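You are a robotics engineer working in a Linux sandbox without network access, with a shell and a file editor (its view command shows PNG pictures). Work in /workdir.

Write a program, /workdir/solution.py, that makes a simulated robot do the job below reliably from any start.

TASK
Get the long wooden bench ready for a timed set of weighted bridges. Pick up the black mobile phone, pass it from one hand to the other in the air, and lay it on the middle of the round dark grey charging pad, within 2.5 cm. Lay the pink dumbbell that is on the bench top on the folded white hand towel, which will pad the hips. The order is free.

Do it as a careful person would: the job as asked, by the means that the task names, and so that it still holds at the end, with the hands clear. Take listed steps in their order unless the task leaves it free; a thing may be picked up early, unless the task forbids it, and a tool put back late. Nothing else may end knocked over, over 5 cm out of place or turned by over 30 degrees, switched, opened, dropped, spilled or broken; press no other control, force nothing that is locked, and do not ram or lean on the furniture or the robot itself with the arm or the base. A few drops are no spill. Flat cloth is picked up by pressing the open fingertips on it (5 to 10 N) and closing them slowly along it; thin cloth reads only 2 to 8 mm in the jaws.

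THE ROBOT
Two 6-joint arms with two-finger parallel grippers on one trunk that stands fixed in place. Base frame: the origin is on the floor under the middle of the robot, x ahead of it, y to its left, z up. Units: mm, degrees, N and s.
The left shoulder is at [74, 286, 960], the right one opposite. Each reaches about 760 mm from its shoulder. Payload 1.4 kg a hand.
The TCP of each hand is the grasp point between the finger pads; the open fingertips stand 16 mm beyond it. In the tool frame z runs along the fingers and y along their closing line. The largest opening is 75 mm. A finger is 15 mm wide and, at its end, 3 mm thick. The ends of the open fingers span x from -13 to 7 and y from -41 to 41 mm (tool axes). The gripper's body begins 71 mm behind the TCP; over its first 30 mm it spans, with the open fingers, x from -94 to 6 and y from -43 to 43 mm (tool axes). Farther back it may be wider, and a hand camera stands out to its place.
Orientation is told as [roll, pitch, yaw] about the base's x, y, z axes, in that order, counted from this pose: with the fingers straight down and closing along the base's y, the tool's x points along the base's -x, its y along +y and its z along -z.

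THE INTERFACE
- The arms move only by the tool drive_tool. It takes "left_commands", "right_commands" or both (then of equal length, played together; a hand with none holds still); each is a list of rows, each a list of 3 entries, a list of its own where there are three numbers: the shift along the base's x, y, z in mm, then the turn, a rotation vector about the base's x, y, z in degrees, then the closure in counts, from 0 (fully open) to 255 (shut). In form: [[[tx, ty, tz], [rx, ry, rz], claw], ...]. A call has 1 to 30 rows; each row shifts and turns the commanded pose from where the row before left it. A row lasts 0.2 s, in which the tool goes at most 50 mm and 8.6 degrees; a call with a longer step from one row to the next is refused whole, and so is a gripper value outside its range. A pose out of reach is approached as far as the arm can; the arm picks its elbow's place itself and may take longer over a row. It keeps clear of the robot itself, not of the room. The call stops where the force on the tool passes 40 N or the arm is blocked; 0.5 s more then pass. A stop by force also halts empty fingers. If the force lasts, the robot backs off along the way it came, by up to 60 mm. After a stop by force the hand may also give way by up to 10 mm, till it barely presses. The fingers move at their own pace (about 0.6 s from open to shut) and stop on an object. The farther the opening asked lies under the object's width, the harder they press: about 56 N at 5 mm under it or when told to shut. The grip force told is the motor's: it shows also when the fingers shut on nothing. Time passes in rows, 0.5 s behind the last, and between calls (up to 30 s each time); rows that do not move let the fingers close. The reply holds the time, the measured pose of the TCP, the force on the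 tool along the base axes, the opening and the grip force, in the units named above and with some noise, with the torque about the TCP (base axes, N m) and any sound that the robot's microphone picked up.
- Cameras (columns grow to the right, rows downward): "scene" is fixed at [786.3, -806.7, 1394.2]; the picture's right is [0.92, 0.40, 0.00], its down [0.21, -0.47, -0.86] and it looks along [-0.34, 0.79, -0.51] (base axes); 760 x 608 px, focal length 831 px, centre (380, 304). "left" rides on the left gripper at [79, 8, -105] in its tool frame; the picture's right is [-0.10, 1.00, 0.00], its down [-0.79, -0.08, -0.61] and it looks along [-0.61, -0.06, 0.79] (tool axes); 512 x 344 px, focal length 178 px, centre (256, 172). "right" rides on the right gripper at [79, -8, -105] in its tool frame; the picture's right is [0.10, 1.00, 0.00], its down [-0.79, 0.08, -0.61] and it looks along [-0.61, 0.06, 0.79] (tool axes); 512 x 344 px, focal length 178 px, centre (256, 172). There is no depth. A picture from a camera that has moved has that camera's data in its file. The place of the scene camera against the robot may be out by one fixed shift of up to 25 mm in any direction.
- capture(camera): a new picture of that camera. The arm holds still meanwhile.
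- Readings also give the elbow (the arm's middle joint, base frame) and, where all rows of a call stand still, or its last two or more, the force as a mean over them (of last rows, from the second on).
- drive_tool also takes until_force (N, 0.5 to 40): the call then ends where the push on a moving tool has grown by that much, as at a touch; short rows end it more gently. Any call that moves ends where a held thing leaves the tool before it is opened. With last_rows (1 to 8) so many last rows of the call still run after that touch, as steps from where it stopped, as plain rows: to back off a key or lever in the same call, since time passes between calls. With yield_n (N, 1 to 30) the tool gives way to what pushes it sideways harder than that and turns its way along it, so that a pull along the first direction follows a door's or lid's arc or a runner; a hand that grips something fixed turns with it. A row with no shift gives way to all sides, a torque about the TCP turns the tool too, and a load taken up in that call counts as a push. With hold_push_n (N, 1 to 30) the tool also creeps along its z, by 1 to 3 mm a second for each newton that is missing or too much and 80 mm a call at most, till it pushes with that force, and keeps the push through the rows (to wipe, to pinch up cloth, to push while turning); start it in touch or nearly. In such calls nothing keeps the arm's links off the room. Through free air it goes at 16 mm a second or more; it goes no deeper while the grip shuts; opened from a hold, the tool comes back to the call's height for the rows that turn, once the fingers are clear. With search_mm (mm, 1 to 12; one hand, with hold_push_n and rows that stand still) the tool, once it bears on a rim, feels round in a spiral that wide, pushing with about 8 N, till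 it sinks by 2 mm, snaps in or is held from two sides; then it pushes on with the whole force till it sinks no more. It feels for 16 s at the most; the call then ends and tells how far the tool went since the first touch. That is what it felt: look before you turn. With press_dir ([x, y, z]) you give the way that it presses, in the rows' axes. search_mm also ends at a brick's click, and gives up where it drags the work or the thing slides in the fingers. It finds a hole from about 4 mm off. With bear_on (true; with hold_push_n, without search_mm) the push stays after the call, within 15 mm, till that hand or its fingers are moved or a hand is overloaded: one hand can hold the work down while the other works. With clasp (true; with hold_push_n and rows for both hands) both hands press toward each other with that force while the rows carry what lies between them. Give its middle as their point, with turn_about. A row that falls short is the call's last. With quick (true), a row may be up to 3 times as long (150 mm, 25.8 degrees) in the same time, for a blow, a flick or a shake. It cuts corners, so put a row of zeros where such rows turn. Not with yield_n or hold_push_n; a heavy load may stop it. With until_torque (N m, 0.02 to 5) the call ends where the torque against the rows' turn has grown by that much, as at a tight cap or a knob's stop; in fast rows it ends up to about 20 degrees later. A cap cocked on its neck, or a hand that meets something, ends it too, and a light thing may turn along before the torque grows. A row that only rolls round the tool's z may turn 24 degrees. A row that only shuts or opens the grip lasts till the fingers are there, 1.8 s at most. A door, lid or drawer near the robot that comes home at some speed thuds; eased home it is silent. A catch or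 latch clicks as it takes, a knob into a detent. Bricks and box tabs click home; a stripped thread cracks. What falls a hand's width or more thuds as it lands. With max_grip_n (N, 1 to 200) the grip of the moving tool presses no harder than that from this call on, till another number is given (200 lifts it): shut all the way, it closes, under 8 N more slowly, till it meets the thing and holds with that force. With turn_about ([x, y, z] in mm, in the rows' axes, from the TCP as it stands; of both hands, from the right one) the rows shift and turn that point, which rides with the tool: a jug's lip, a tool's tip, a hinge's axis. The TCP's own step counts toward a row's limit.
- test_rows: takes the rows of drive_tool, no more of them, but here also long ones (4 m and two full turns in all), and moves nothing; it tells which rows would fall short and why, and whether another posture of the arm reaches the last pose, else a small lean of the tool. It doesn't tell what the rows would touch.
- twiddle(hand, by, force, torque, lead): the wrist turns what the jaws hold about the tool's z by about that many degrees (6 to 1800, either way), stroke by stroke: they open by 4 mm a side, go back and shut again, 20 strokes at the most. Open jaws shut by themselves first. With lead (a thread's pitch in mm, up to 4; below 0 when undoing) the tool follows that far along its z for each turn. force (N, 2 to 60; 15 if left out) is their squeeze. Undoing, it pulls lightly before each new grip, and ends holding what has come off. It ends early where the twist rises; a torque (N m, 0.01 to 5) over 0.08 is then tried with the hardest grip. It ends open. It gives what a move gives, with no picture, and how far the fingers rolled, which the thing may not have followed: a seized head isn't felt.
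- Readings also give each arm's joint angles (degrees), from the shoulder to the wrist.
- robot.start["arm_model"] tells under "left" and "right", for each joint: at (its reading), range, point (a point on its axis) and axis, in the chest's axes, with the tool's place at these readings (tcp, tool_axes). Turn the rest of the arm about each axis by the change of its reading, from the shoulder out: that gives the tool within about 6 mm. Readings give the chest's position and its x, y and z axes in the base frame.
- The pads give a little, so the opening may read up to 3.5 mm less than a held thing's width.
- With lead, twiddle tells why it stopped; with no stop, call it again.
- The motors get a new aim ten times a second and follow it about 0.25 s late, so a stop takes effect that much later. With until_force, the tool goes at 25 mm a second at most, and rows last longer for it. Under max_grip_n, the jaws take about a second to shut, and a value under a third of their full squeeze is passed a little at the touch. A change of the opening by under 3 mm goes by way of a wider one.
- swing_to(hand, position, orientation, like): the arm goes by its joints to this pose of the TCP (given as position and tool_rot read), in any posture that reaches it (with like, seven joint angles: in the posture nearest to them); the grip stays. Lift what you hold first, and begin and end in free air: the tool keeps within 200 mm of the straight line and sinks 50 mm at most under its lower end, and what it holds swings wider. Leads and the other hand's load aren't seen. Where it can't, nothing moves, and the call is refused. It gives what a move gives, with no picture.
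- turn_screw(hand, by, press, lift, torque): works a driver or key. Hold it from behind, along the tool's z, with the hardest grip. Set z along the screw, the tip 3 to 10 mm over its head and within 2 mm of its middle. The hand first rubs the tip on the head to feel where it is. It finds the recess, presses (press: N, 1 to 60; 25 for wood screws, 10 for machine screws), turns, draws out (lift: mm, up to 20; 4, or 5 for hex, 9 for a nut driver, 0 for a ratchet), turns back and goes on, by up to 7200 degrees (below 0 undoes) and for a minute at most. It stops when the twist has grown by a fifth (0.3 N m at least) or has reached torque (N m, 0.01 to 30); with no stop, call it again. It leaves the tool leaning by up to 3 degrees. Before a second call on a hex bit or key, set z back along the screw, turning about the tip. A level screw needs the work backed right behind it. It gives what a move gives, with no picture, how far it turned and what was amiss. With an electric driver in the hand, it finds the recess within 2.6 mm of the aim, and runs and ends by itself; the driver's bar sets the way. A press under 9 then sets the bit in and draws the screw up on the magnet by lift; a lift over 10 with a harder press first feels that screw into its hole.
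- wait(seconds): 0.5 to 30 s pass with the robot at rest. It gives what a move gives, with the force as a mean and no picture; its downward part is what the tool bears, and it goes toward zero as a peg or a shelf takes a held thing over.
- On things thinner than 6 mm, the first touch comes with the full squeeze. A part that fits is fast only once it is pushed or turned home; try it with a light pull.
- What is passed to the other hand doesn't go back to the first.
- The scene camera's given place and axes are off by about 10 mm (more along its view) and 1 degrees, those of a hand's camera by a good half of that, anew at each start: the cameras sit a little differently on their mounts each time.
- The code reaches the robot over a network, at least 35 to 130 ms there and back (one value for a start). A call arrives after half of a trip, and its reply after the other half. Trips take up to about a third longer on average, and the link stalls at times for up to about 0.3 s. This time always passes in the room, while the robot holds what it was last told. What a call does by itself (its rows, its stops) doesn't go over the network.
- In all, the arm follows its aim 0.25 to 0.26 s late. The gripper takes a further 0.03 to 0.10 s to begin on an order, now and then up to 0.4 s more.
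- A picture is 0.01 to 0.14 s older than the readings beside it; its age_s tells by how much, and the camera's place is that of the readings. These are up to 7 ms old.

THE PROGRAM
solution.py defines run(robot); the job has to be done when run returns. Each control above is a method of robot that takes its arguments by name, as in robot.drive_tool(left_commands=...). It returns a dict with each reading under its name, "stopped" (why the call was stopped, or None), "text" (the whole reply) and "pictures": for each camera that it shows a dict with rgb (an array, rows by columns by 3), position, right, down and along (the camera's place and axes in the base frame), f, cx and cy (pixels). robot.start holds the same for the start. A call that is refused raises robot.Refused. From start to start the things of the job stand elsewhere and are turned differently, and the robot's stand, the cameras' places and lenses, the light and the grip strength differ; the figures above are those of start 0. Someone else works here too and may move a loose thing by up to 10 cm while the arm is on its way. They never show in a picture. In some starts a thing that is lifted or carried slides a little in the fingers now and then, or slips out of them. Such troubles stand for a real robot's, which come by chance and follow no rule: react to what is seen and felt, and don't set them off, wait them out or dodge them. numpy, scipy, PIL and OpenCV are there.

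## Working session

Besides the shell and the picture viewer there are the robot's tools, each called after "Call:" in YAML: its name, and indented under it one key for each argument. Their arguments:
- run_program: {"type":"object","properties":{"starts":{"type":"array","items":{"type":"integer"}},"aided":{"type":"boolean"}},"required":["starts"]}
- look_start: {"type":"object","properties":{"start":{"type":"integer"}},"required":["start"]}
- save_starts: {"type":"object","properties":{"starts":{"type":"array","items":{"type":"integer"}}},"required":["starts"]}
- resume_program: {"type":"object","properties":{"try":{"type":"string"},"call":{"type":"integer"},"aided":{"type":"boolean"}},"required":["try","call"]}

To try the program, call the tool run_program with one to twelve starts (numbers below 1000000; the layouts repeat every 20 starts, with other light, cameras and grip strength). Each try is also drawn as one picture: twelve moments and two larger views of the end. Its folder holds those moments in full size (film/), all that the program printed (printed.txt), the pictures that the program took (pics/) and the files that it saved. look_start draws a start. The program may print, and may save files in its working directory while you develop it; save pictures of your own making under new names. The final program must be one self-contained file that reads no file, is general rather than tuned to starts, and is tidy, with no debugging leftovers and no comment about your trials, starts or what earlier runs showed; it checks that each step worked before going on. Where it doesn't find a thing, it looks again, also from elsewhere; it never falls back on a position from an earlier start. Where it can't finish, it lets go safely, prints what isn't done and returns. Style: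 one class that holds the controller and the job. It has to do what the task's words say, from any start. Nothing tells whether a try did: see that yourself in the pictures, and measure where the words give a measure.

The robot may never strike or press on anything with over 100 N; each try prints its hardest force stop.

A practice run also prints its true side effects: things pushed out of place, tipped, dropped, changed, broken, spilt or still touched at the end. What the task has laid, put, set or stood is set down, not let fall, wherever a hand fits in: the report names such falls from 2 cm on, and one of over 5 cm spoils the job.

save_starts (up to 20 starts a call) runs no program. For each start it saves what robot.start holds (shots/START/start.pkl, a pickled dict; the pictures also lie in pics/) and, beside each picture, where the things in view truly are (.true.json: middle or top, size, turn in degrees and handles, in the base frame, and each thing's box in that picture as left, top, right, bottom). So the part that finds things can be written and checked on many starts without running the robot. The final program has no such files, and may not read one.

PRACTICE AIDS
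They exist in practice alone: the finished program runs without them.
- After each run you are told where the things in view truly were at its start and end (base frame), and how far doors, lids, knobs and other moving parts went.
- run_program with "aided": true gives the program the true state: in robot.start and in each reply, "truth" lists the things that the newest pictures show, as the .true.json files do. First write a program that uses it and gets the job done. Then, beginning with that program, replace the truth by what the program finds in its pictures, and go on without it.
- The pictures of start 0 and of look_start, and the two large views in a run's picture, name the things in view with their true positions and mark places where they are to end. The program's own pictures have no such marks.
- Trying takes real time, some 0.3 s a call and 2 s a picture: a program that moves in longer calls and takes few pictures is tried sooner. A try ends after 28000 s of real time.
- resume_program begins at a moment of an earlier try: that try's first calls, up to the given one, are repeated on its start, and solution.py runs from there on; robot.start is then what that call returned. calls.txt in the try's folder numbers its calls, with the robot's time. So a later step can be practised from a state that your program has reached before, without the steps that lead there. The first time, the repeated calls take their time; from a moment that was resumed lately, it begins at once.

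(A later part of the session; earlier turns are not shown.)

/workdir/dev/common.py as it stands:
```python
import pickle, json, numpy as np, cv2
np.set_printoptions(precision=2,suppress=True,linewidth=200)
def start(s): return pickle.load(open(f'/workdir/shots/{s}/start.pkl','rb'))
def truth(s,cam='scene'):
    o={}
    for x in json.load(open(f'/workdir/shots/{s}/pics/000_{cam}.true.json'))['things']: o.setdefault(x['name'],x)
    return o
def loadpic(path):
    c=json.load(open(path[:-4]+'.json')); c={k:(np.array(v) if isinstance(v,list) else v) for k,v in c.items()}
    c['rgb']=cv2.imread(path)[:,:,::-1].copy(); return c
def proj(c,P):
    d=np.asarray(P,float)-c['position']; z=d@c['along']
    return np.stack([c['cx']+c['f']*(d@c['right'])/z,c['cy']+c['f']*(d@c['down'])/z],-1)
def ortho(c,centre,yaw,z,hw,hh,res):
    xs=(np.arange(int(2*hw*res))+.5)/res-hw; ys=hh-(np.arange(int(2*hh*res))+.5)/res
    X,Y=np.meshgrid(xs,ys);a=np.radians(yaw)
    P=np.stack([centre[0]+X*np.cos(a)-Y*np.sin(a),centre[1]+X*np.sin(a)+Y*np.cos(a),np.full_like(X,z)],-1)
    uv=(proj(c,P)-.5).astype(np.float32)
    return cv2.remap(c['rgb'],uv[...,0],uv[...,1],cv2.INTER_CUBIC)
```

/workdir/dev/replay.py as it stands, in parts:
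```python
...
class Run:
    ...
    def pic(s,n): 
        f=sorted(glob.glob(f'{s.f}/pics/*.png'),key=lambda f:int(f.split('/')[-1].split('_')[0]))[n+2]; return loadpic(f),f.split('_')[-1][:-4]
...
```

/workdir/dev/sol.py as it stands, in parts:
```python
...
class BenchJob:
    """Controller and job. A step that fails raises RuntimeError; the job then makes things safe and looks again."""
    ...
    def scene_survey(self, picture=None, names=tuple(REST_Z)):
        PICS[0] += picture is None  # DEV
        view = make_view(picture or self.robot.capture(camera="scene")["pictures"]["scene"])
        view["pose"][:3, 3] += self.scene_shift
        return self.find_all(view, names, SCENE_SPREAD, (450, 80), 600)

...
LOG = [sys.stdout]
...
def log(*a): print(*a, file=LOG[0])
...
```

```bash
cd /workdir/dev; sed -n 330,700p p4.py; cat pdev.py; cat build.sh
```

```text
        return [place for place in places if cv2.pointPolygonTest(hull, tuple(place[:2]), True) > -10
                and clearance(place[None], bodies_of(self.obstacles(name))) > room]

    def plan_dumbbell_drop(self, hand, grasp):
        """(cost, pose) for the dumbbell: as near the towel's middle as the hand gets, else on the way there."""
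        towel = self.things["towel"]
        body = np.vstack(DUMBBELL[1:])
        others = self.obstacles("dumbbell", "towel")
        load = carry(np.linalg.inv(grasp), box_of("dumbbell"))

        def options(places, extra):
            for place, yaw in itertools.product(places, range(-180, 180, 15)):
                goal = make_pose(place, yaw)
                overhang = (np.abs(carry(np.linalg.inv(towel) @ goal, body)[:, :2]) - TOWEL[0][-1, :2]).max()
                if extra or overhang < -15:
                    cost = pose_cost(hand, [goal @ grasp, nudged(goal, 55 * UP) @ grasp], others, load)
                    twist = abs(wrap(yaw - bearing(hand, place)))
                    yield cost + extra + 0.05 * distance(goal, towel) + 0.02 * max(overhang + 70, 0) + 0.003 * twist, goal

        height = [REST_Z["dumbbell"] + 20]
        return (cheapest(options(places_around(towel[:3, 3], 30, 30, height), 0))
                or cheapest(options(places_around(towel[:3, 3], 160, 40, height), 0))
                or cheapest(options(self.free_spots("dumbbell"), 20)))

    def plan_dumbbell(self):
        """(cost, hand, pose, grasp) of the best way to pick the dumbbell up for the towel, or None."""
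        options = []
        for hand in SIDE:
            for cost, _, pose, grasp in self.pick_options(hand, "dumbbell", dumbbell_grasps())[:5]:
                drop = self.plan_dumbbell_drop(hand, grasp)
                if drop and distance(drop[1], self.things["towel"]) < distance(pose, self.things["towel"]) - 20:
                    options.append((cost + drop[0], hand, pose, grasp))
        return cheapest(options)

    def plan_laying(self, hand, grasp, seen=None):
        """(cost, the phone's pose in the pad's frame); tipped up or a little short where the arm needs that."""
        pad = self.things["pad"]
        warp = np.eye(4) if seen is None else seen @ np.linalg.inv(pad)
        others = self.obstacles("phone", "pad")
        load = carry(np.linalg.inv(grasp), box_of("phone"))
        spare_lean = STEEPEST_LEAN - np.degrees(np.arccos(-grasp[2, 2]))
        tips = [tip for tip in (0, 3, 6, 9) if tip <= spare_lean] or [spare_lean]
        options = []
        for turn, tip, short in itertools.product(range(-60, 61, 6), tips, (3, 8, 13, 17)):
            goal = make_pose(yaw=bearing(hand, pad[:3, 3]) + turn) @ make_pose(
                (-short, 0, 10 + 54 * np.sin(np.radians(abs(tip)))), pitch=-tip)
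            cost = pose_cost(hand, [pad @ goal @ grasp, pad @ nudged(goal, 30 * UP) @ grasp], others, load, warp)
            options.append((cost + 0.01 * abs(turn) + 0.15 * abs(tip) + 0.4 * (short - 3), goal))
        return cheapest(options)

    def laying_options(self, hand, depth):
        """The laying grasps with which this hand gets the phone onto the pad, each with its whole cost."""
        plans = [(cost, grasp, self.plan_laying(hand, grasp)) for cost, grasp in laying_grasps(depth)]
        return [(cost + plan[0], grasp) for cost, grasp, plan in plans if plan]

    def plan_meeting(self, giver, giving, taking):
        """(cost, pose, turn): the phone's pose for the pass as the giver holds it, and its turn for the taker."""
        turn = HALF_TURN if giving[0, 3] < 0 else np.eye(4)
        others = self.obstacles("phone")
        middle = (self.first_places["phone"] + self.things["pad"][:3, 3]) / 2
        options = []
        for place in self.free_spots("phone") + [self.things["phone"][:3, 3]]:
            for yaw in range(-180, 180, 12):
                pose = make_pose([*place[:2], CARRY_Z["phone"]], yaw)
                cost = pose_cost(giver, [pose @ giving], others)
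                if np.isfinite(cost):
                    cost += self.approach_cost(OTHER[giver], "phone", pose @ turn, taking)
                    cost += self.failure_cost(OTHER[giver], pose @ turn @ taking)
                    toward_taker = -(pose @ turn)[1, 0] * SIDE[OTHER[giver]]
                    options.append((cost + 0.004 * np.linalg.norm((place - middle)[:2])
                                    + 10 * max(0.9 - toward_taker, 0), pose, turn))
        return cheapest(options)

    def shift_options(self, rivals, movers, hand, grasps, least):
        """[(cost, hand, pose, grasp, goal)] to lay the phone where `hand` can then pick it up by one of the grasps."""
        if any(rival[0] < least for rival in rivals):
            return []
        goals = []
        for place in self.free_spots("phone"):
            for turn in (-40, -20, 0, 20, 40):
                goal = make_pose(place, bearing(hand, place) + turn)
                goals += [(option[0], goal) for option in self.pick_options(hand, "phone", grasps, goal)[:1]]
        goals = sorted(goals, key=lambda goal: goal[0])[:40]
        others = self.obstacles("phone")
        for mover in movers:
            plan = cheapest((pose_cost(mover, [way @ grasp, nudged(way, 70 * UP) @ grasp], others)
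                             + least + cost + then + 0.004 * distance(way, pose) + SHIFT_COST * (mover != hand),
                             mover, pose, grasp, way)
                            for cost, _, pose, grasp in self.pick_options(mover, "phone", shifting_grasps())[:4]
                            for then, goal in goals for way in (goal, goal @ HALF_TURN))
            if plan:
                return [plan]
        return []

    # ------------------------------------------------------------ picking up and setting down

    def home_in(self, hand, name, thing, grasp, spread=HAND_SPREAD):
        """Steers the open hand from stand-off to stand-off by its camera; returns the thing's pose as last seen."""
        stages, stage, misses = STAND_OFFS[name][1:], 0, 0
        while stage < len(stages):
            stand_off, within = np.array(stages[stage], float)
            aim = nudged(grasp, stand_off)
            if not stand_off.any():
                self.settle(hand, thing @ nudged(aim, 11 * UP), (4, 1.4, 4), tries=3)
            self.settle(hand, thing @ aim, 0.5 * within, tries=3)
            seen = self.see(hand, name, thing, spread)
            if name == "dumbbell":
                seen = make_pose(seen[:3, 3], yaw_of(seen))
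            jump, thing = np.linalg.norm(seen[:3, 3] - thing[:3, 3]), seen
            if jump > 22:
                raise RuntimeError(f"the {name} has moved")
            error = np.abs(step_between(np.linalg.inv(thing) @ self.tool(hand), aim))
            if np.all(np.r_[error[:3] / within, error[3:] / 2.5] < 1 + 0.08 * misses):
                stage += 1
                continue
            misses += 1
            if misses > 7:
                raise RuntimeError(f"the {hand} hand does not get into line with the {name}")
            if not stand_off.any():  # the fingertips may be in touch, so they are lined up higher
                stage -= 1
        return thing

    def close_on(self, hand, name, thing):
        self.set_claw(hand, SHUT)
        if not self.grips(hand, name):
            self.set_claw(hand, OPEN)
            raise RuntimeError(f"the {hand} hand missed the {name}")
        self.held[hand] = name, np.linalg.inv(self.tool(hand)) @ thing
        self.aims[hand] = self.tool(hand)

    def check_hold(self, hand, view=None):
        """Makes sure that the hand still has its load; returns the hand's pose in the load's frame."""
        name, in_hand = self.held[hand]
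        if not self.grips(hand, name):
            raise RuntimeError(f"the {name} has slipped out of the {hand} hand")
        if name == "phone":
            expected = self.tool(hand) @ in_hand
            seen = find_phone(view or self.hand_view(hand), expected, HELD_SPREAD)
            log_seen(self, hand, "phone", seen)  # DEV
            if seen is not None and np.linalg.norm((seen - expected)[:3, 3]) < 60:
                self.held[hand] = name, np.linalg.inv(self.tool(hand)) @ facing(seen, expected)
        return np.linalg.inv(self.held[hand][1])

    def pick_up(self, name, planner):
        """Plans, looks at the thing from above, plans anew with that, and lifts it. Returns the plan."""
        self.warps = {}
        plan = planner()
        for look in range(5):
            if plan is None:
                raise RuntimeError(f"no hand can get at the {name}")
            log("plan", name, round(plan[0], 1), plan[1], describe(plan[3]))  # DEV
            _, hand, pose, grasp = plan[:4]
            self.attempt = hand, pose @ grasp
            self.park(OTHER[hand])
            self.travel(hand, pose @ nudged(grasp, STAND_OFFS[name][0][0]))
            seen = self.see(hand, name, pose)
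            if look == 0:
                self.scene_survey(names={name})
            self.align(name, seen, 25 if look else 90)
            if hand in self.warps and distance(seen, pose) < 10:
                break
            self.warps[hand] = seen @ np.linalg.inv(self.things[name])
            plan = planner()
        else:
            raise RuntimeError(f"the {name} does not lie still")
        if name == "dumbbell":
            seen = make_pose(seen[:3, 3], yaw_of(seen))
        seen = self.home_in(hand, name, seen, grasp)
        if name == "dumbbell":
            self.settle(hand, seen @ grasp, (3, 3, 2.5), tries=3, speed=12)
        self.close_on(hand, name, seen)
        self.attempt = None
        self.align(name, seen, 25)
        self.take_load(hand, WEIGHTS[name])
        self.rise(hand, CARRY_Z[name] + grasp[2, 3], speed=10)
        self.check_hold(hand)
        return plan

    def set_down(self, hand, goal):
        """Carries the load over the goal, lowers it until it rests, lets go and lifts the hand clear."""
        name = self.held[hand][0]
        self.travel(hand, make_pose([*goal[:2, 3], CARRY_Z[name]], yaw_of(goal)) @ np.linalg.inv(self.held[hand][1]))
        grasp = self.check_hold(hand)
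        self.settle(hand, nudged(goal, 22 * UP) @ grasp, (5, 5, 5), tries=2, speed=10)
        self.touch_down(hand, (goal @ grasp)[2, 3] - 35, 5.0)
        self.let_go(hand)
        self.rise(hand, BENCH_Z + 130, speed=12)

    # ------------------------------------------------------------ the dumbbell

    def dumbbell_step(self):
        """True if the dumbbell lies on the towel; otherwise moves it there, or nearer."""
        self.survey({"dumbbell", "towel"})
        ends = carry(np.linalg.inv(self.things["towel"]) @ self.things["dumbbell"], np.vstack(DUMBBELL[1:]))
        on_towel = np.all(np.abs(ends[:, :2]) < TOWEL[0][-1, :2])
        if on_towel and (distance(self.things["dumbbell"], self.things["towel"]) < TOWEL_TOLERANCE
                         or self.plan_dumbbell() is None):
            return True
        _, hand, _, grasp = self.pick_up("dumbbell", self.plan_dumbbell)
        self.set_down(hand, self.plan_dumbbell_drop(hand, grasp)[1])
        return False

    # ------------------------------------------------------------ the phone

    def plan_phone(self):
        """(cost, hand, pose, grasp, next): next is "lay", "pass", or a pose on the bench to shift the phone to."""
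        if self.receiver:
            hand, grasps = self.receiver, self.laying_options(self.receiver, 0)
            plans = [(*option, "lay") for option in self.pick_options(hand, "phone", grasps)]
            return cheapest(plans + self.shift_options(plans, [hand], hand, grasps, SHIFT_COST))
        plans, extras = [], {}
        for giver in SIDE:
            laying = cheapest(self.laying_options(OTHER[giver], 0))
            if laying is None:
                continue
            extras[giver] = laying[0] + SHIFT_COST * (self.first_hand == OTHER[giver])
            for cost, _, pose, grasp in self.pick_options(giver, "phone", giving_grasps()):
                meeting = self.plan_meeting(giver, grasp, laying[1])
                if meeting:
                    plans.append((cost + extras[giver] + meeting[0], giver, pose, grasp, "pass"))
                    break
        for giver, extra in extras.items():
            plans += self.shift_options(plans, [giver, OTHER[giver]], giver, giving_grasps(), extra + SHIFT_COST)
        return cheapest(plans)

    def pass_phone(self, giver):
        taker = OTHER[giver]
        giving = np.linalg.inv(self.held[giver][1])
        choice = cheapest(self.laying_options(taker, 3))
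        meeting = choice and self.plan_meeting(giver, giving, choice[1])
        if not meeting:
            raise RuntimeError("the hands can't meet")
        (_, pose, turn), taking = meeting, choice[1]
        log("meeting", round(meeting[0], 1), pose[:3, 3], yaw_of(pose), describe(taking))  # DEV
        self.travel(giver, pose @ giving)
        giving = self.check_hold(giver)
        expected = self.tool(giver) @ self.held[giver][1] @ turn
        gap = carry(turn @ giving, HAND_POINTS)[:, 0].min() - carry(taking, HAND_POINTS)[:, 0].max()
        log("gap", gap)  # DEV
        if gap < 4:
            raise RuntimeError("the phone has slid, and the other hand has no room")
        self.attempt = taker, pose @ turn @ taking
        self.travel(taker, expected @ nudged(taking, STAND_OFFS["phone"][0][0]))
        seen = self.home_in(taker, "phone", self.see(taker, "phone", expected, HELD_SPREAD), taking, HELD_SPREAD)
        self.close_on(taker, "phone", seen)
        self.receiver, self.attempt = taker, None  # from now on the giver must leave the phone alone
        del self.held[giver]
        self.let_go(giver)
        away = -self.tool(giver)[:3, 2] + UP
        self.follow(giver, [nudged(self.tool(giver), 30 * away)], 10)
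        self.check_hold(taker)
        self.park(giver)

    def see_pad(self, hand, expected):
        """The pad's pose (or None) and the hand's pose in the held phone's frame, both from one picture."""
        view = self.hand_view(hand)
        grasp = self.check_hold(hand, view)
        blank_body(view, self.tool(hand) @ np.linalg.inv(grasp), PHONE[0])
        pad = find_solid(view, "pad", expected, 170, HAND_SPREAD)
        log_seen(self, hand, "pad", pad)  # DEV
        return None if pad is None else pad @ make_pose(yaw=-yaw_of(pad)), grasp

    def lay_phone(self, hand):
        pad, grasp = self.things["pad"], np.linalg.inv(self.held[hand][1])
        stand_offs = [(-40, 0, 80), (-15, 0, 58), (-4, 0, 36)]
        stage = 0
        for _ in range(10):
            plan = self.plan_laying(hand, grasp, pad)
            if plan is None:
                raise RuntimeError(f"the {hand} hand can't get the phone onto the pad")
            log("laying", round(plan[0], 1), plan[1][:3, 3], euler(plan[1]), spare_reach(hand, pad @ plan[1] @ grasp))  # DEV
            if stage == len(stand_offs):
                break
            hover = pad @ plan[1] @ nudged(grasp, stand_offs[stage])
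            if stage == 0:
                self.travel(hand, hover)
            self.settle(hand, hover, (5, 5, 5), tries=2, speed=12)
            seen, grasp = self.see_pad(hand, pad)
            if seen is None:
                self.travel(hand, pad @ plan[1] @ nudged(grasp, (-110, 0, 85)))
                if not self.scene_survey(names={"pad"}):
                    raise RuntimeError("the pad is not to be seen")
                pad, stage = self.things["pad"], 0
                continue
            stage = stage + 1 if distance(seen, pad) < (12 if stage else 25) else 0
            pad = seen
            self.align("pad", pad, 70)
        else:
            raise RuntimeError("the pad does not lie still")
        goal = pad @ plan[1]
        self.settle(hand, nudged(goal, 9 * UP) @ grasp, (3, 3, 3), tries=3, speed=10)
        if np.linalg.norm((self.tool(hand) @ np.linalg.inv(grasp) - goal)[:3, 3]) > 25:
            raise RuntimeError(f"the {hand} hand does not get down to the pad")
        self.touch_down(hand, (goal @ grasp)[2, 3] - 8, 3.0)
        self.let_go(hand)
        self.rise(hand, BENCH_Z + 100, speed=10)

    def phone_step(self):
        """True if the phone has been passed and lies on the pad; otherwise does the next thing toward that."""
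        self.survey({"phone"} if "pad" in self.things else {"phone", "pad"})  # the phone may hide the pad
        if self.receiver and distance(self.things["phone"], self.things["pad"]) < PAD_TOLERANCE:
            return True
        _, hand, _, _, then = self.pick_up("phone", self.plan_phone)
        self.first_hand = self.first_hand or hand
        if not isinstance(then, str):
            self.set_down(hand, then)
            return False
        if then == "pass":
            self.pass_phone(hand)
            scenario(self)  # DEV
        self.lay_phone(self.receiver)
        return False

    # ------------------------------------------------------------ the whole

    def make_safe(self):
        """Gets the empty hands clear, and sets down on a free spot whatever is still held."""
        for hand in sorted(SIDE, key=lambda hand: hand in self.held and self.grips(hand, self.held[hand][0])):
            if hand in self.held and self.grips(hand, self.held[hand][0]):
                name, in_hand = self.held[hand]
                now, grasp = self.tool(hand) @ in_hand, np.linalg.inv(in_hand)
                goals = [make_pose(place, yaw_of(now) + turn) for turn in range(-90, 91, 30)
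                         for place in self.free_spots(name) + [self.things[name][:3, 3]]]
                plan = cheapest((pose_cost(hand, [goal @ grasp], self.obstacles(name)) + 0.01 * distance(goal, now),
                                 goal) for goal in goals)
                self.set_down(hand, plan[1] if plan else facing(self.things[name], now))
            else:
                self.let_go(hand)
                self.rise(hand, BENCH_Z + 130, speed=10)
            self.park(hand)

    def clear_up(self):
        for _ in range(4):
            try:
                return self.make_safe()
            except (RuntimeError, self.robot.Refused) as trouble:
                print(f"Trouble while clearing up: {trouble}.")

    def repeat(self, step):
        """Takes the step until it finds its work done; False if it never does."""
        for _ in range(8):
            self.attempt = None
            try:
                if step():
                    return True
            except (RuntimeError, self.robot.Refused) as trouble:
                print(f"Trouble: {trouble}.")
                self.failed_attempts += [self.attempt] if self.attempt else []
                self.clear_up()
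        return False

    def run(self):
        self.scene_survey(self.robot.start["pictures"]["scene"])
        steps = {"the dumbbell is not on the towel": self.dumbbell_step,
                 "the phone is not passed and laid on the pad": self.phone_step}
        for _ in range(2):  # the second round makes sure that both still hold
            undone = [lack for lack, step in steps.items() if not self.repeat(step)]
        if undone:
            self.clear_up()
        print("Not done: " + "; ".join(undone) + "." if undone else "Done.")


def run(robot):
    start_log()  # DEV
    pick_scenario(robot)  # DEV
    BenchJob(robot).run()


# DEV-BEGIN
import sys
np.set_printoptions(precision=1, suppress=True, linewidth=250)
LOG = [sys.stdout]
PICS = [0]
def start_log():
    import builtins
    LOG[0] = open("log.txt", "w", buffering=1)
    plain = builtins.print
    def both(*a, **k):
        plain(*a, **k)
        if "file" not in k: plain("##", *a, file=LOG[0])
    globals()["print"] = both
def log(*a): print(*a, file=LOG[0])
def euler(pose): return Rotation.from_matrix(pose[:3, :3]).as_euler("xyz", True)
def describe(grasp): return np.r_[grasp[:3, 3], euler(grasp @ FINGERS_DOWN)]
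def log_move(r, h, step):
    extra = [f"{k}: {r[k]}" for k in r if not k.startswith(("left_", "right_", "chest", "time", "text", "pictures", "stopped", "truth")) and "joints allow" not in k]
    log(f"  {r['time_s']:.1f} {h[0]}", step.round(), "at", np.array(r[h + "_position"]), np.array(r[h + "_tool_rot"]).round(), "F", np.array(r[h + "_force"]).round(), "w", r[h + "_width"], r[h + "_grasp_force"], r["stopped"] or "", *extra)
def log_seen(job, hand, name, pose):
    if pose is None: log(f"seen #{PICS[0]}", hand, name, None, DEBUG[-4:] if name != "phone" else ""); return
    log(f"seen #{PICS[0]}", hand[0], name, np.r_[pose[:3, 3], euler(pose)], "tool in it", describe(np.linalg.inv(pose) @ job.tool(hand)), max(DEBUG[-4:], key=lambda d: np.allclose(d[4], pose[:3, 3], atol=1))[1:3] if name != "phone" else "")
SCENARIOS = []
def scenario(job):
    if not SCENARIOS or not job.readings.get("truth") and not job.robot.start.get("truth"): return
    hand = job.receiver
    x, y, yaw, z = SCENARIOS.pop(0)
    grasp = np.linalg.inv(job.held[hand][1])
    pad = job.things["pad"]; plan = job.plan_laying(hand, grasp, pad)
    job.travel(hand, pad @ plan[1] @ nudged(grasp, (-40, 0, 80)))
    pad, grasp = job.see_pad(hand, pad); job.align("pad", pad, 70)
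    goal = pad @ make_pose((x, y, z), yaw)
    job.travel(hand, nudged(goal, 30 * UP) @ grasp); job.settle(hand, goal @ grasp, (2, 2, 2))
    job.let_go(hand)
    raise RuntimeError("scenario")
def pick_scenario(robot):
    t = robot.start.get("truth")
    if not t: return
    t = t["things"] if isinstance(t, dict) else t
    p = [x for x in t if x["name"] == "mobile phone"][0]["centre"]
    S = {(442, -162): (-75, 52, 0, 36), (494, -138): (-10, -45, 25, 25), (360, -171): (-110, 50, -65, 36), (436, -231): (-60, -72, -38, 22),
         (459, -220): (-95, 58, -5, 36), (307, -198): (-120, 150, -30, 45)}
    for k, v in S.items():
        if np.hypot(p[0] - k[0], p[1] - k[1]) < 3: SCENARIOS.append(v)
# DEV-END
#!/bin/bash
cd /workdir/dev
cat p1.py p2.py p3.py p4.py pdev.py > sol.py
if [ "$1" = final ]; then cat p1.py p2.py p3.py p4.py | grep -v "# DEV" > ../solution.py; else cp sol.py ../solution.py; fi
python3 -m py_compile ../solution.py && rm -rf ../__pycache__
```

```bash
cd /workdir/dev; cat t2.py; cat /tmp/bash_jobs.1000/d7111eebd688/stdout | tail -20;  cat /tmp/bash_jobs.1000/d7111eebd688/stderr | tail; ps aux | grep python | head; ls -d ../*/ ; cat fake.py
```

```text
from replay import *
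import sol,time
# replays every scene survey of the logged runs with the current code
for f in sorted(sum([glob.glob(f'/workdir/runs/{p}*') for p in sys.argv[1:]],[])):
    r=Run(f);j=BenchJob.__new__(BenchJob);j.things={};j.first_places={};j.scene_shift=np.zeros(3);sol.LOG[0]=open('/dev/null','w')
    out=[];prev=None
    for l in open(f+'/log.txt'):
        m=re.match(r'found #(\d+)(.*)',l)
        if not m or 'towel' not in l or m[1]=='0': continue
        p,hand=r.pic(int(m[1]))
        if hand!='scene': continue
        found=j.scene_survey(p);miss=set(REST_Z)-found
        pad=j.things['pad'][:2,3];first=j.first_places['pad'][:2];tw=j.things['towel'][:2,3]-j.first_places['towel'][:2]
        if miss or 'phone' not in l or np.linalg.norm(pad-first)>3 or np.linalg.norm(tw)>8: out.append(f"#{m[1]} miss{sorted(miss)} pad{(pad-first).round()} tw{tw.round()}"+('' if 'phone' in l else str(np.r_[j.things['phone'][:2,3],yaw_of(j.things['phone'])].round())))
    print(f.split('/')[-1],*out)
plan phone 1.5 right [-50.    0.   12.8   0.  -32.    0. ]
plan phone 2.8 right [-50.    0.   12.8   0.  -32.    0. ]
## Trouble: the phone has moved.
plan phone 2.6 right [-50.    0.   12.8   0.  -32.    0. ]
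plan phone 2.6 left [-52.    0.   12.1   0.  -44.    0. ]
plan phone 0.9 left [-50.    0.   12.5   0.  -38.    0. ]
## Trouble: the left hand was stopped: stopped in row 10 (le
plan phone 3.5 right [-50.    0.   12.8   0.  -32.    0. ]
plan phone 3.2 right [-50.    0.   12.8   0.  -32.    0. ]
meeting 0.4 [ 457.5 -108.5  860. ] 96.00000000000001 [-54.  
## Done.
0
0 pad [-3. 43.] to/ph/db/ti [-7. 13.] [ -8. -18.] [-18.  -8.] [ -0. -15.] yaws 1 0 0 [(0.5, 2)]
1 pad [-15.  42.] to/ph/db/ti [-6.  7.] [-0. -7.] [-4. -4.] [ 6. -6.] yaws 1 1 5 [(0.5099999904632568, 1)]
2 pad [16.  6.] to/ph/db/ti [-0. -3.] [2. 2.] [ 4. -2.] [0. 5.] yaws 0 0 0 [(0.6499999761581421, 1)]
7 pad [-12.  36.] to/ph/db/ti [-5.  1.] [  5. -15.] [ -4. -11.] [ 6. -9.] yaws 0 1 0 [(0.46000000834465027, 1)
13 pad [-11.   7.] to/ph/db/ti [ 2. -3.] [-1.  0.] [2. 1.] [-4.  2.] yaws 0 0 -5 [(0.3400000035762787, 1)]
[-3.3  2.9 -0.4 -7.6 -4.1 -5.1  1.6 -4.8] [3.4 6.  4.3 8.  7.7 4.2 3.9 7.2]
agent     5275  0.0  0.0   4320  2680 ?        S    00:29   0:00 grep python
../dev/
../out/
../pics/
../runs/
../shots/
../start0/
"""A kinematic stand-in for the robot, with true poses in place of pictures: tests planning and recovery."""
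import sys,time,io,contextlib
from common import truth
import sol
from sol import *
inv=np.linalg.inv
class Refused(Exception): pass
class Fake:
    Refused=Refused
    def __init__(s,layout,seed,slips=None):
        s.rng=r=np.random.default_rng(seed);t=truth(layout);yaw=t['charging pad']['yaw'];s.T={}
        for n,k in [('towel','hand towel'),('pad','charging pad'),('phone','mobile phone'),('dumbbell','dumbbell')]:
            p=t[k].get('centre') or t[k]['top'];s.T[n]=make_pose([*p[:2],REST_Z[n]],t[k].get('yaw',yaw))
        s.timer=(s.T['pad']@make_pose((15,-240,28)),(49,89,33));s.tm=s.T['pad']@make_pose((15,-240,26),-90)
        s.cmd={'left':tool_pose((268,58,996)),'right':tool_pose((240,-488,994))};s.meas={h:p.copy() for h,p in s.cmd.items()};s.free={h:p[:3,3].copy() for h,p in s.cmd.items()}
        s.err={h:(np.clip(r.normal(0,2.8,3),-6,6),np.clip(r.normal(0,.8,3),-1.5,1.5)) for h in SIDE};s.scene=np.r_[r.normal(0,15,2),0]
        s.claw={h:0 for h in SIDE};s.hold={};s.time=0;s.events=[];s.gap={};s.short=0;s.passed=[];s.calls=0
        s.slips=r.integers(0,3) if slips is None else slips;s.moves=r.integers(0,2)
        s.start=s.reply(None,'');s.start['pictures']={k:k for k in('left','right','scene')}
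    def true(s,h,pose=None):
        pose=s.meas[h] if pose is None else pose
        w=make_pose((0,0,-200));p=pose@w@nudged(np.eye(4),np.r_[0,0,0,s.err[h][0]])@inv(w)
        b=make_pose(arm_base(h));return b@nudged(np.eye(4),np.r_[0,0,0,s.err[h][1]])@inv(b)@p
    def support(s,pts,skip=()):
        z=np.full(len(pts),BENCH_Z)
        for n in('towel','pad','phone'):
            if n in skip: continue
            l=carry(inv(s.T[n]),pts)
            inside=np.hypot(l[:,0],l[:,1])<54 if n=='pad' else np.all(np.abs(l[:,:2])<({'towel':(125,215),'phone':(67,33.5)}[n]),1)
            z[inside]=np.maximum(z[inside],s.T[n][2,3]+(9 if n=='towel' else 5))
        return z
    def body(s,n): return box(np.linspace(-67,67,12),(-33,0,33),(-5,)) if n=='phone' else box((-70,70),(-15,15),(-30,))
    def drop(s,n,why):
        p=s.T[n];q=make_pose(p[:3,3],yaw_of(p))
        if why=='slip': q=q@make_pose((s.rng.normal(0,22),s.rng.normal(0,10),0),s.rng.normal(0,18))
        z=s.support(carry(q,s.body(n)),('phone',));c=s.support(q[None,:3,3],('phone',))[0]
        q[2,3]=(z.max() if c>BENCH_Z else (z.max()+2*BENCH_Z)/3)+(5 if n=='phone' else 30)
        if why=='slip' or p[2,3]-q[2,3]>14: s.events.append(f'{why}:{n}:{p[2,3]-q[2,3]:.0f}')
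        s.T[n]=q
    def reply(s,stopped,text):
        r={'stopped':stopped,'text':text,'time_s':s.time,'pictures':{k:k for k in('left','right','scene')}}
        for h,p in s.meas.items():
            r[h+'_position']=p[:3,3].round(1).tolist();r[h+'_tool_rot']=euler(p@FINGERS_DOWN).tolist();r[h+'_force']=[0,0,0]
            r[h+'_width']=75 if not s.claw[h] else {'phone':66,'dumbbell':33}[s.hold[h][0]] if h in s.hold else 0;r[h+'_grasp_force']=50*bool(s.claw[h])
            r[h+'_elbow']=(arm_base(h)+.35*(p[:3,3]-arm_base(h))+200*UP).tolist()
        if text: r[text]=''
        return r
    def capture(s,camera): return s.reply(None,'')
    def note(s,k,v): s.gap[k]=min(s.gap.get(k,99),v)
    def drive_tool(s,**kw):
        (key,rows),=kw.items();h=key.split('_')[0];s.calls+=1;s.time+=.6
        if any(np.linalg.norm(a)>50 or np.linalg.norm(b)>8.6 for a,b,c in rows): raise Refused('long step')
        for a,b,claw in rows:
            s.time+=.2;new=nudged(s.cmd[h],np.r_[a,b]);st,j=spare_reach(h,new)
            if st<-1 or j<-.5: s.short+=1;return s.reply(None,f'out of reach {st:.0f} {j:.0f}')
            s.cmd[h]=new;name=s.hold.get(h,(None,))[0]
            s.free[h]=np.clip(s.free[h],new[:3,3]-[2.5,2,5],new[:3,3]+[2.5,2,5]);m=new.copy();m[:3,3]=s.free[h]-(18 if name=='dumbbell' else 4 if name else 0)*UP
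            t=s.true(h,m);tips=carry(t,HAND_POINTS[:4]);air=('phone',) if any(v[0]=='phone' for v in s.hold.values()) or s.claw[h] else ()
            old=carry(s.true(h),HAND_POINTS[:4])
            sup=s.support(tips*[1,1,1],air+(('towel',) if name=='dumbbell' else ()));sup=np.where(sup>old[:,2]+1,BENCH_Z,sup);lack=(sup-tips[:,2]).max()
            if name and OTHER[h] not in s.hold:
                pts=carry(t@s.hold[h][1],s.body(name));lack=max(lack,(s.support(pts,('phone',))-pts[:,2]).max())
            m[2,3]+=max(lack,0);s.note('press',-max(lack,0));s.meas[h]=m;t=s.true(h)
            if name and OTHER[h] not in s.hold: s.T[name]=t@s.hold[h][1]
            pts=carry(t,HAND_POINTS);allp=np.vstack([pts]+([carry(s.T[name],box_of(name))] if name else []))
            s.note('timer',clearance(allp,[s.timer]));s.note('robot',clearance(allp,[(p,np.array(k)-12) for p,k in ROBOT_BOXES]));s.note('bench',pts[12:,2].min()-BENCH_Z)
            s.note('towel',clearance(pts[12:],[(s.T['towel'],(125,215,11))]))
            if name!='dumbbell': s.note('dumbbell',clearance(allp[12:],[(s.T['dumbbell'],(89,35,30))]))
            o=s.true(OTHER[h]);s.note('hands',clearance(pts,[(o@make_pose((-44,0,-130)),(50,55,70)),(o@make_pose((86,0,-114)),(15,20,15)),(o@make_pose((-5,0,-20)),(12,45,36))]))
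            if claw and not s.claw[h]:
                for n in('phone','dumbbell'):
                    l=inv(s.T[n])@t;tip=carry(l,HAND_POINTS[:4])[:,2].min()
                    if (abs(l[1,3])<5 and abs(l[0,3])<64 and -15<tip<1 if n=='phone' else abs(l[0,3])<30 and abs(l[1,3])<18 and tip<0 and abs(l[2,3])<25) and abs(l[0,1])<.2 and (n!='phone' or abs(l[1,1])>.98): s.hold[h]=(n,inv(l))
            if not claw and h in s.hold:
                n=s.hold.pop(h)[0]
                if OTHER[h] in s.hold: s.passed.append(h[0]+'>')
                else: s.drop(n,'fall');s.passed+=[h[0]+'.'] if n=='phone' else []
            s.claw[h]=claw
            if s.slips and name=='phone' and h in s.hold and len(s.hold)==1 and s.T[name][2,3]>840 and s.rng.random()<.022:
                s.slips-=1;del s.hold[h];s.drop(name,'slip');s.passed.append(h[0]+'!');return s.reply('the held thing left the tool','')
            if s.moves and not s.hold and s.rng.random()<.004:
                n=min(('phone','dumbbell'),key=lambda n:distance(s.T[n],t));q=nudged(s.T[n],np.r_[s.rng.uniform(-70,70,2),0,0,0,s.rng.normal(0,15)])
                if q[2,3]<REST_Z[n]+1 and t[2,3]>880 and q[0,3]>280 and clearance(carry(q,box(np.linspace(-1,1,5)*HALF_SIZES[n][0],(-35,35),(0,))),[(s.T[k],HALF_SIZES[k]) for k in s.T if k!=n]+[s.timer])>10: s.T[n]=q;s.moves=0;s.events.append('moved:'+n)
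        return s.reply(None,'')
def rig(F):
    def look(view,n):
        h=view['hand'];p=s=F.tm if n=='timer' else F.T[n]
        if h=='scene': return nudged(make_pose(p[:3,3],yaw_of(p)),F.scene+view['pose'][:3,3]-[786,-807,1394]+F.rng.normal(0,1.5,3))
        p=F.meas[h]@inv(F.true(h))@p;l=carry(inv(view['pose']),p[:3,3])
        if l[2]<20 or abs(l[0]/l[2])>1.3 or abs(l[1]/l[2])>.9: return None
        return nudged(p,np.r_[F.rng.normal(0,.4,3),F.rng.normal(0,.3,3)])
    sol.make_view=lambda pic,pose=None:{'hand':pic,'pose':make_pose((786,-807,1394)) if pose is None else pose}
    sol.blank_body=sol.blank_out=lambda *a,**k:None;sol.project=lambda *a:None
    sol.find_phone=lambda v,e,sp:look(v,'phone');sol.find_solid=lambda v,n,e,r,sp:look(v,n);sol.find_towel=lambda v,n,r:look(v,'towel');sol.find_timer=lambda v:look(v,'timer')
    BenchJob.calibrate=lambda *a:None;sol.DEBUG[:]=[('',0,0,0,np.zeros(3))]
def trial(a):
    layout,seed=a;F=Fake(layout,seed);rig(F);sol.LOG[0]=open(f'/workdir/out/fake/{layout}_{seed}.txt','w');msg=[]
    sol.print=lambda *a,**k:(print(*a,file=sol.LOG[0]),msg.append(a[0]) if 'file' not in k else 0)
    t0=time.time();BenchJob(F).run();sol.LOG[0].close()
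    d,e=distance(F.T['phone'],F.T['pad']),distance(F.T['dumbbell'],F.T['towel'])
    ok=d<25 and e<60 and any('>' in p for p in F.passed)
    msg=[m.replace('Trouble: ','')[:50] for m in msg if 'left the tool' not in m and m!='Done.']
    near={k:round(v) for k,v in F.gap.items() if v<{'press':-22,'towel':-2,'hands':2}.get(k,4)}
    return ok,bool(msg or near or F.short>2 or d>15 or any('fall' in x for x in F.events)),f'{layout}_{seed} {"ok" if ok else "FAIL"} {d:.0f} {e:.0f} {"".join(F.passed)} t={F.time:.0f} short={F.short} {near or ""} {" ".join(F.events)} {sorted(set(msg)) or ""}{len(msg) or ""}'
if __name__=='__main__':
    import os,multiprocessing as mp;os.makedirs('/workdir/out/fake',exist_ok=True)
    jobs=[tuple(map(int,a.split('_'))) for a in sys.argv[1:]] if '_' in sys.argv[1] else [(k%20,k) for k in range(int(sys.argv[1]),int(sys.argv[2]))]
    n=0
    for ok,odd,line in mp.Pool(2).imap(trial,jobs):
        n+=ok
        if odd or not ok or len(jobs)<6: print(line,flush=True)
    print(n,'of',len(jobs))
```

```bash
cd /workdir/dev; export OMP_NUM_THREADS=1; cat > t1.py <<'E'
from replay import *
import sol,time,cProfile,pstats
f=sorted(glob.glob('/workdir/runs/015_start41*'))[0]
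r=Run(f);j=BenchJob.__new__(BenchJob);j.things={};j.first_places={};j.scene_shift=np.zeros(3);sol.LOG[0]=open('/dev/null','w')
n=0
pr=cProfile.Profile();pr.enable()
for l in open(f+'/log.txt'):
    m=re.match(r'found #(\d+)(.*)',l)
    if not m or 'towel' not in l or m[1]=='0': continue
    p,hand=r.pic(int(m[1]))
    if hand!='scene': continue
    t=time.time();found=j.scene_survey(p);print(m[1],found,round(time.time()-t,1))
    n+=1
    if n>4: break
pr.disable();pstats.Stats(pr).sort_stats('cumtime').print_stats(18)
E
timeout 300 python3 t1.py
```

```text
1 {'dumbbell', 'pad', 'towel', 'phone', 'timer'} 6.5
7 {'dumbbell', 'pad', 'towel', 'phone', 'timer'} 4.7
13 {'dumbbell', 'pad', 'towel', 'phone', 'timer'} 4.2
14 {'dumbbell', 'pad', 'towel', 'phone', 'timer'} 4.4
31 {'dumbbell', 'pad', 'towel', 'phone', 'timer'} 4.8
         675804 function calls (675676 primitive calls) in 24.735 seconds

   Ordered by: cumulative time
   List reduced from 357 to 18 due to restriction <18>

   ncalls  tottime  percall  cumtime  percall filename:lineno(function)
        5    0.000    0.000   24.562    4.912 /workdir/dev/sol.py:829(scene_survey)
        5    0.002    0.000   24.355    4.871 /workdir/dev/sol.py:799(find_all)
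       16    0.559    0.035   20.597    1.287 /workdir/dev/sol.py:284(search_outline)
       10    0.014    0.001   19.478    1.948 /workdir/dev/sol.py:348(find_solid)
     1803    2.757    0.002   10.790    0.006 /workdir/dev/sol.py:299(<genexpr>)
    14100    8.614    0.001    8.614    0.001 /workdir/dev/sol.py:149(project)
     3470    0.974    0.000    7.883    0.002 /workdir/dev/sol.py:164(sample)
     3470    5.109    0.001    5.109    0.001 {remap}
       59    0.055    0.001    3.210    0.054 /workdir/dev/sol.py:241(fit_outline)
        5    0.001    0.000    2.165    0.433 /workdir/dev/sol.py:319(find_towel)
      334    0.191    0.001    1.979    0.006 /workdir/dev/sol.py:229(solve_pose)
        5    0.002    0.000    1.879    0.376 /workdir/dev/sol.py:409(find_phone)
     1073    0.443    0.000    1.622    0.002 /workdir/dev/sol.py:199(silhouette)
       28    0.001    0.000    1.472    0.053 /workdir/dev/sol.py:353(fitted)
        5    0.003    0.001    0.804    0.161 /workdir/dev/sol.py:331(find_timer)
     8445    0.774    0.000    0.774    0.000 {method 'astype' of 'numpy.ndarray' objects}
     6636    0.043    0.000    0.670    0.000 /workdir/dev/sol.py:262(<lambda>)
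```

```bash
cd /workdir/dev; export OMP_NUM_THREADS=1; for i in $(seq 1 100); do [ -f /tmp/bash_jobs.1000/d7111eebd688/rc ] && break; sleep 5; done; tail -n +19 /tmp/bash_jobs.1000/d7111eebd688/stdout | cut -c1-220
```

```text
013_start10
013_start3
013_start35 #68 miss['pad'] pad[0. 0.] tw[ 1. -0.] #69 miss['pad'] pad[0. 0.] tw[ 1. -0.]
014_start26
014_start29
014_start34 #25 miss[] pad[ 0. -0.] tw[-0.  3.][555.  10. 176.] #26 miss[] pad[0. 0.] tw[-0.  3.][555.  10. 176.] #27 miss[] pad[0. 0.] tw[-0.  3.][555.  10. 176.]
014_start35 #34 miss[] pad[-1.  0.] tw[ 3. -1.][536.  13. -63.] #35 miss[] pad[-0. -0.] tw[ 3. -1.][536.  13. -63.] #36 miss[] pad[-1. -0.] tw[ 3. -1.][536.  13. -63.] #57 miss['pad'] pad[ 0. -0.] tw[ 3. -1.] #58 miss['p
015_start40
015_start41
015_start42
015_start44 #1 miss['dumbbell'] pad[0. 0.] tw[0. 0.]
015_start45
015_start47
298 0.42962260854324236
best: screen body seen odd bar
0 [0.49, 0.5, 0.95, 0.0, 0.05]
1 [0.61, 0.57, 0.96, 0.01, 0.17]
5 [0.63, 0.6, 0.97, 0.01, 0.37]
25 [0.7, 0.72, 1.0, 0.04, 0.71]
50 [0.81, 0.83, 1.0, 0.06, 1.4]
sum [1.18, 1.33, 1.35, 1.4, 1.5, 1.62]
false 1226 [0.74, 0.98, 1.21, 1.4]
015_start48 71 True ([-0.0, 0.0, 0.0, -0.0, 4.0, -0.0], [0.77, 0.8, 0.97, 0.4, 1.52])
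015_start48 119 False ([-4.0, -2.0, -7.0, -1.0, 1.0, 0.0], [0.8, 0.7, 1.0, 0.42, 0.58])
015_start48 204 False ([-2.0, -0.0, -7.0, -0.0, 1.0, 0.0], [0.85, 0.74, 1.0, 0.4, 0.47])
3
```

```bash
cd /workdir/dev; export OMP_NUM_THREADS=1; ./build.sh; timeout 570 python3 fake.py 100 160 2>&1 | cut -c1-330
```

```text
0_100 ok 3 6 r!r>l. t=158 short=0  moved:dumbbell slip:phone:69 ['the dumbbell has moved.']1
1_101 ok 7 38 r!r>l. t=133 short=0 {'timer': -7} slip:phone:66 
5_125 FAIL 92 7 r.r>l! t=176 short=1 {'dumbbell': 3} slip:phone:110 ['Not done: the phone is not passed and laid on the ', 'no hand can get at the phone.']15
7_127 ok 6 36 r>l. t=112 short=0 {'robot': 3}  
8_128 ok 5 2 r!r>l. t=133 short=0 {'robot': -7} slip:phone:73 
19_139 ok 6 23 r>l!l.l. t=200 short=0 {'press': -58, 'robot': -6} slip:phone:88 ["something is in the left hand's way."]1
8_148 ok 5 6 r!r>l. t=145 short=0 {'robot': -8} slip:phone:75 
59 of 60
```

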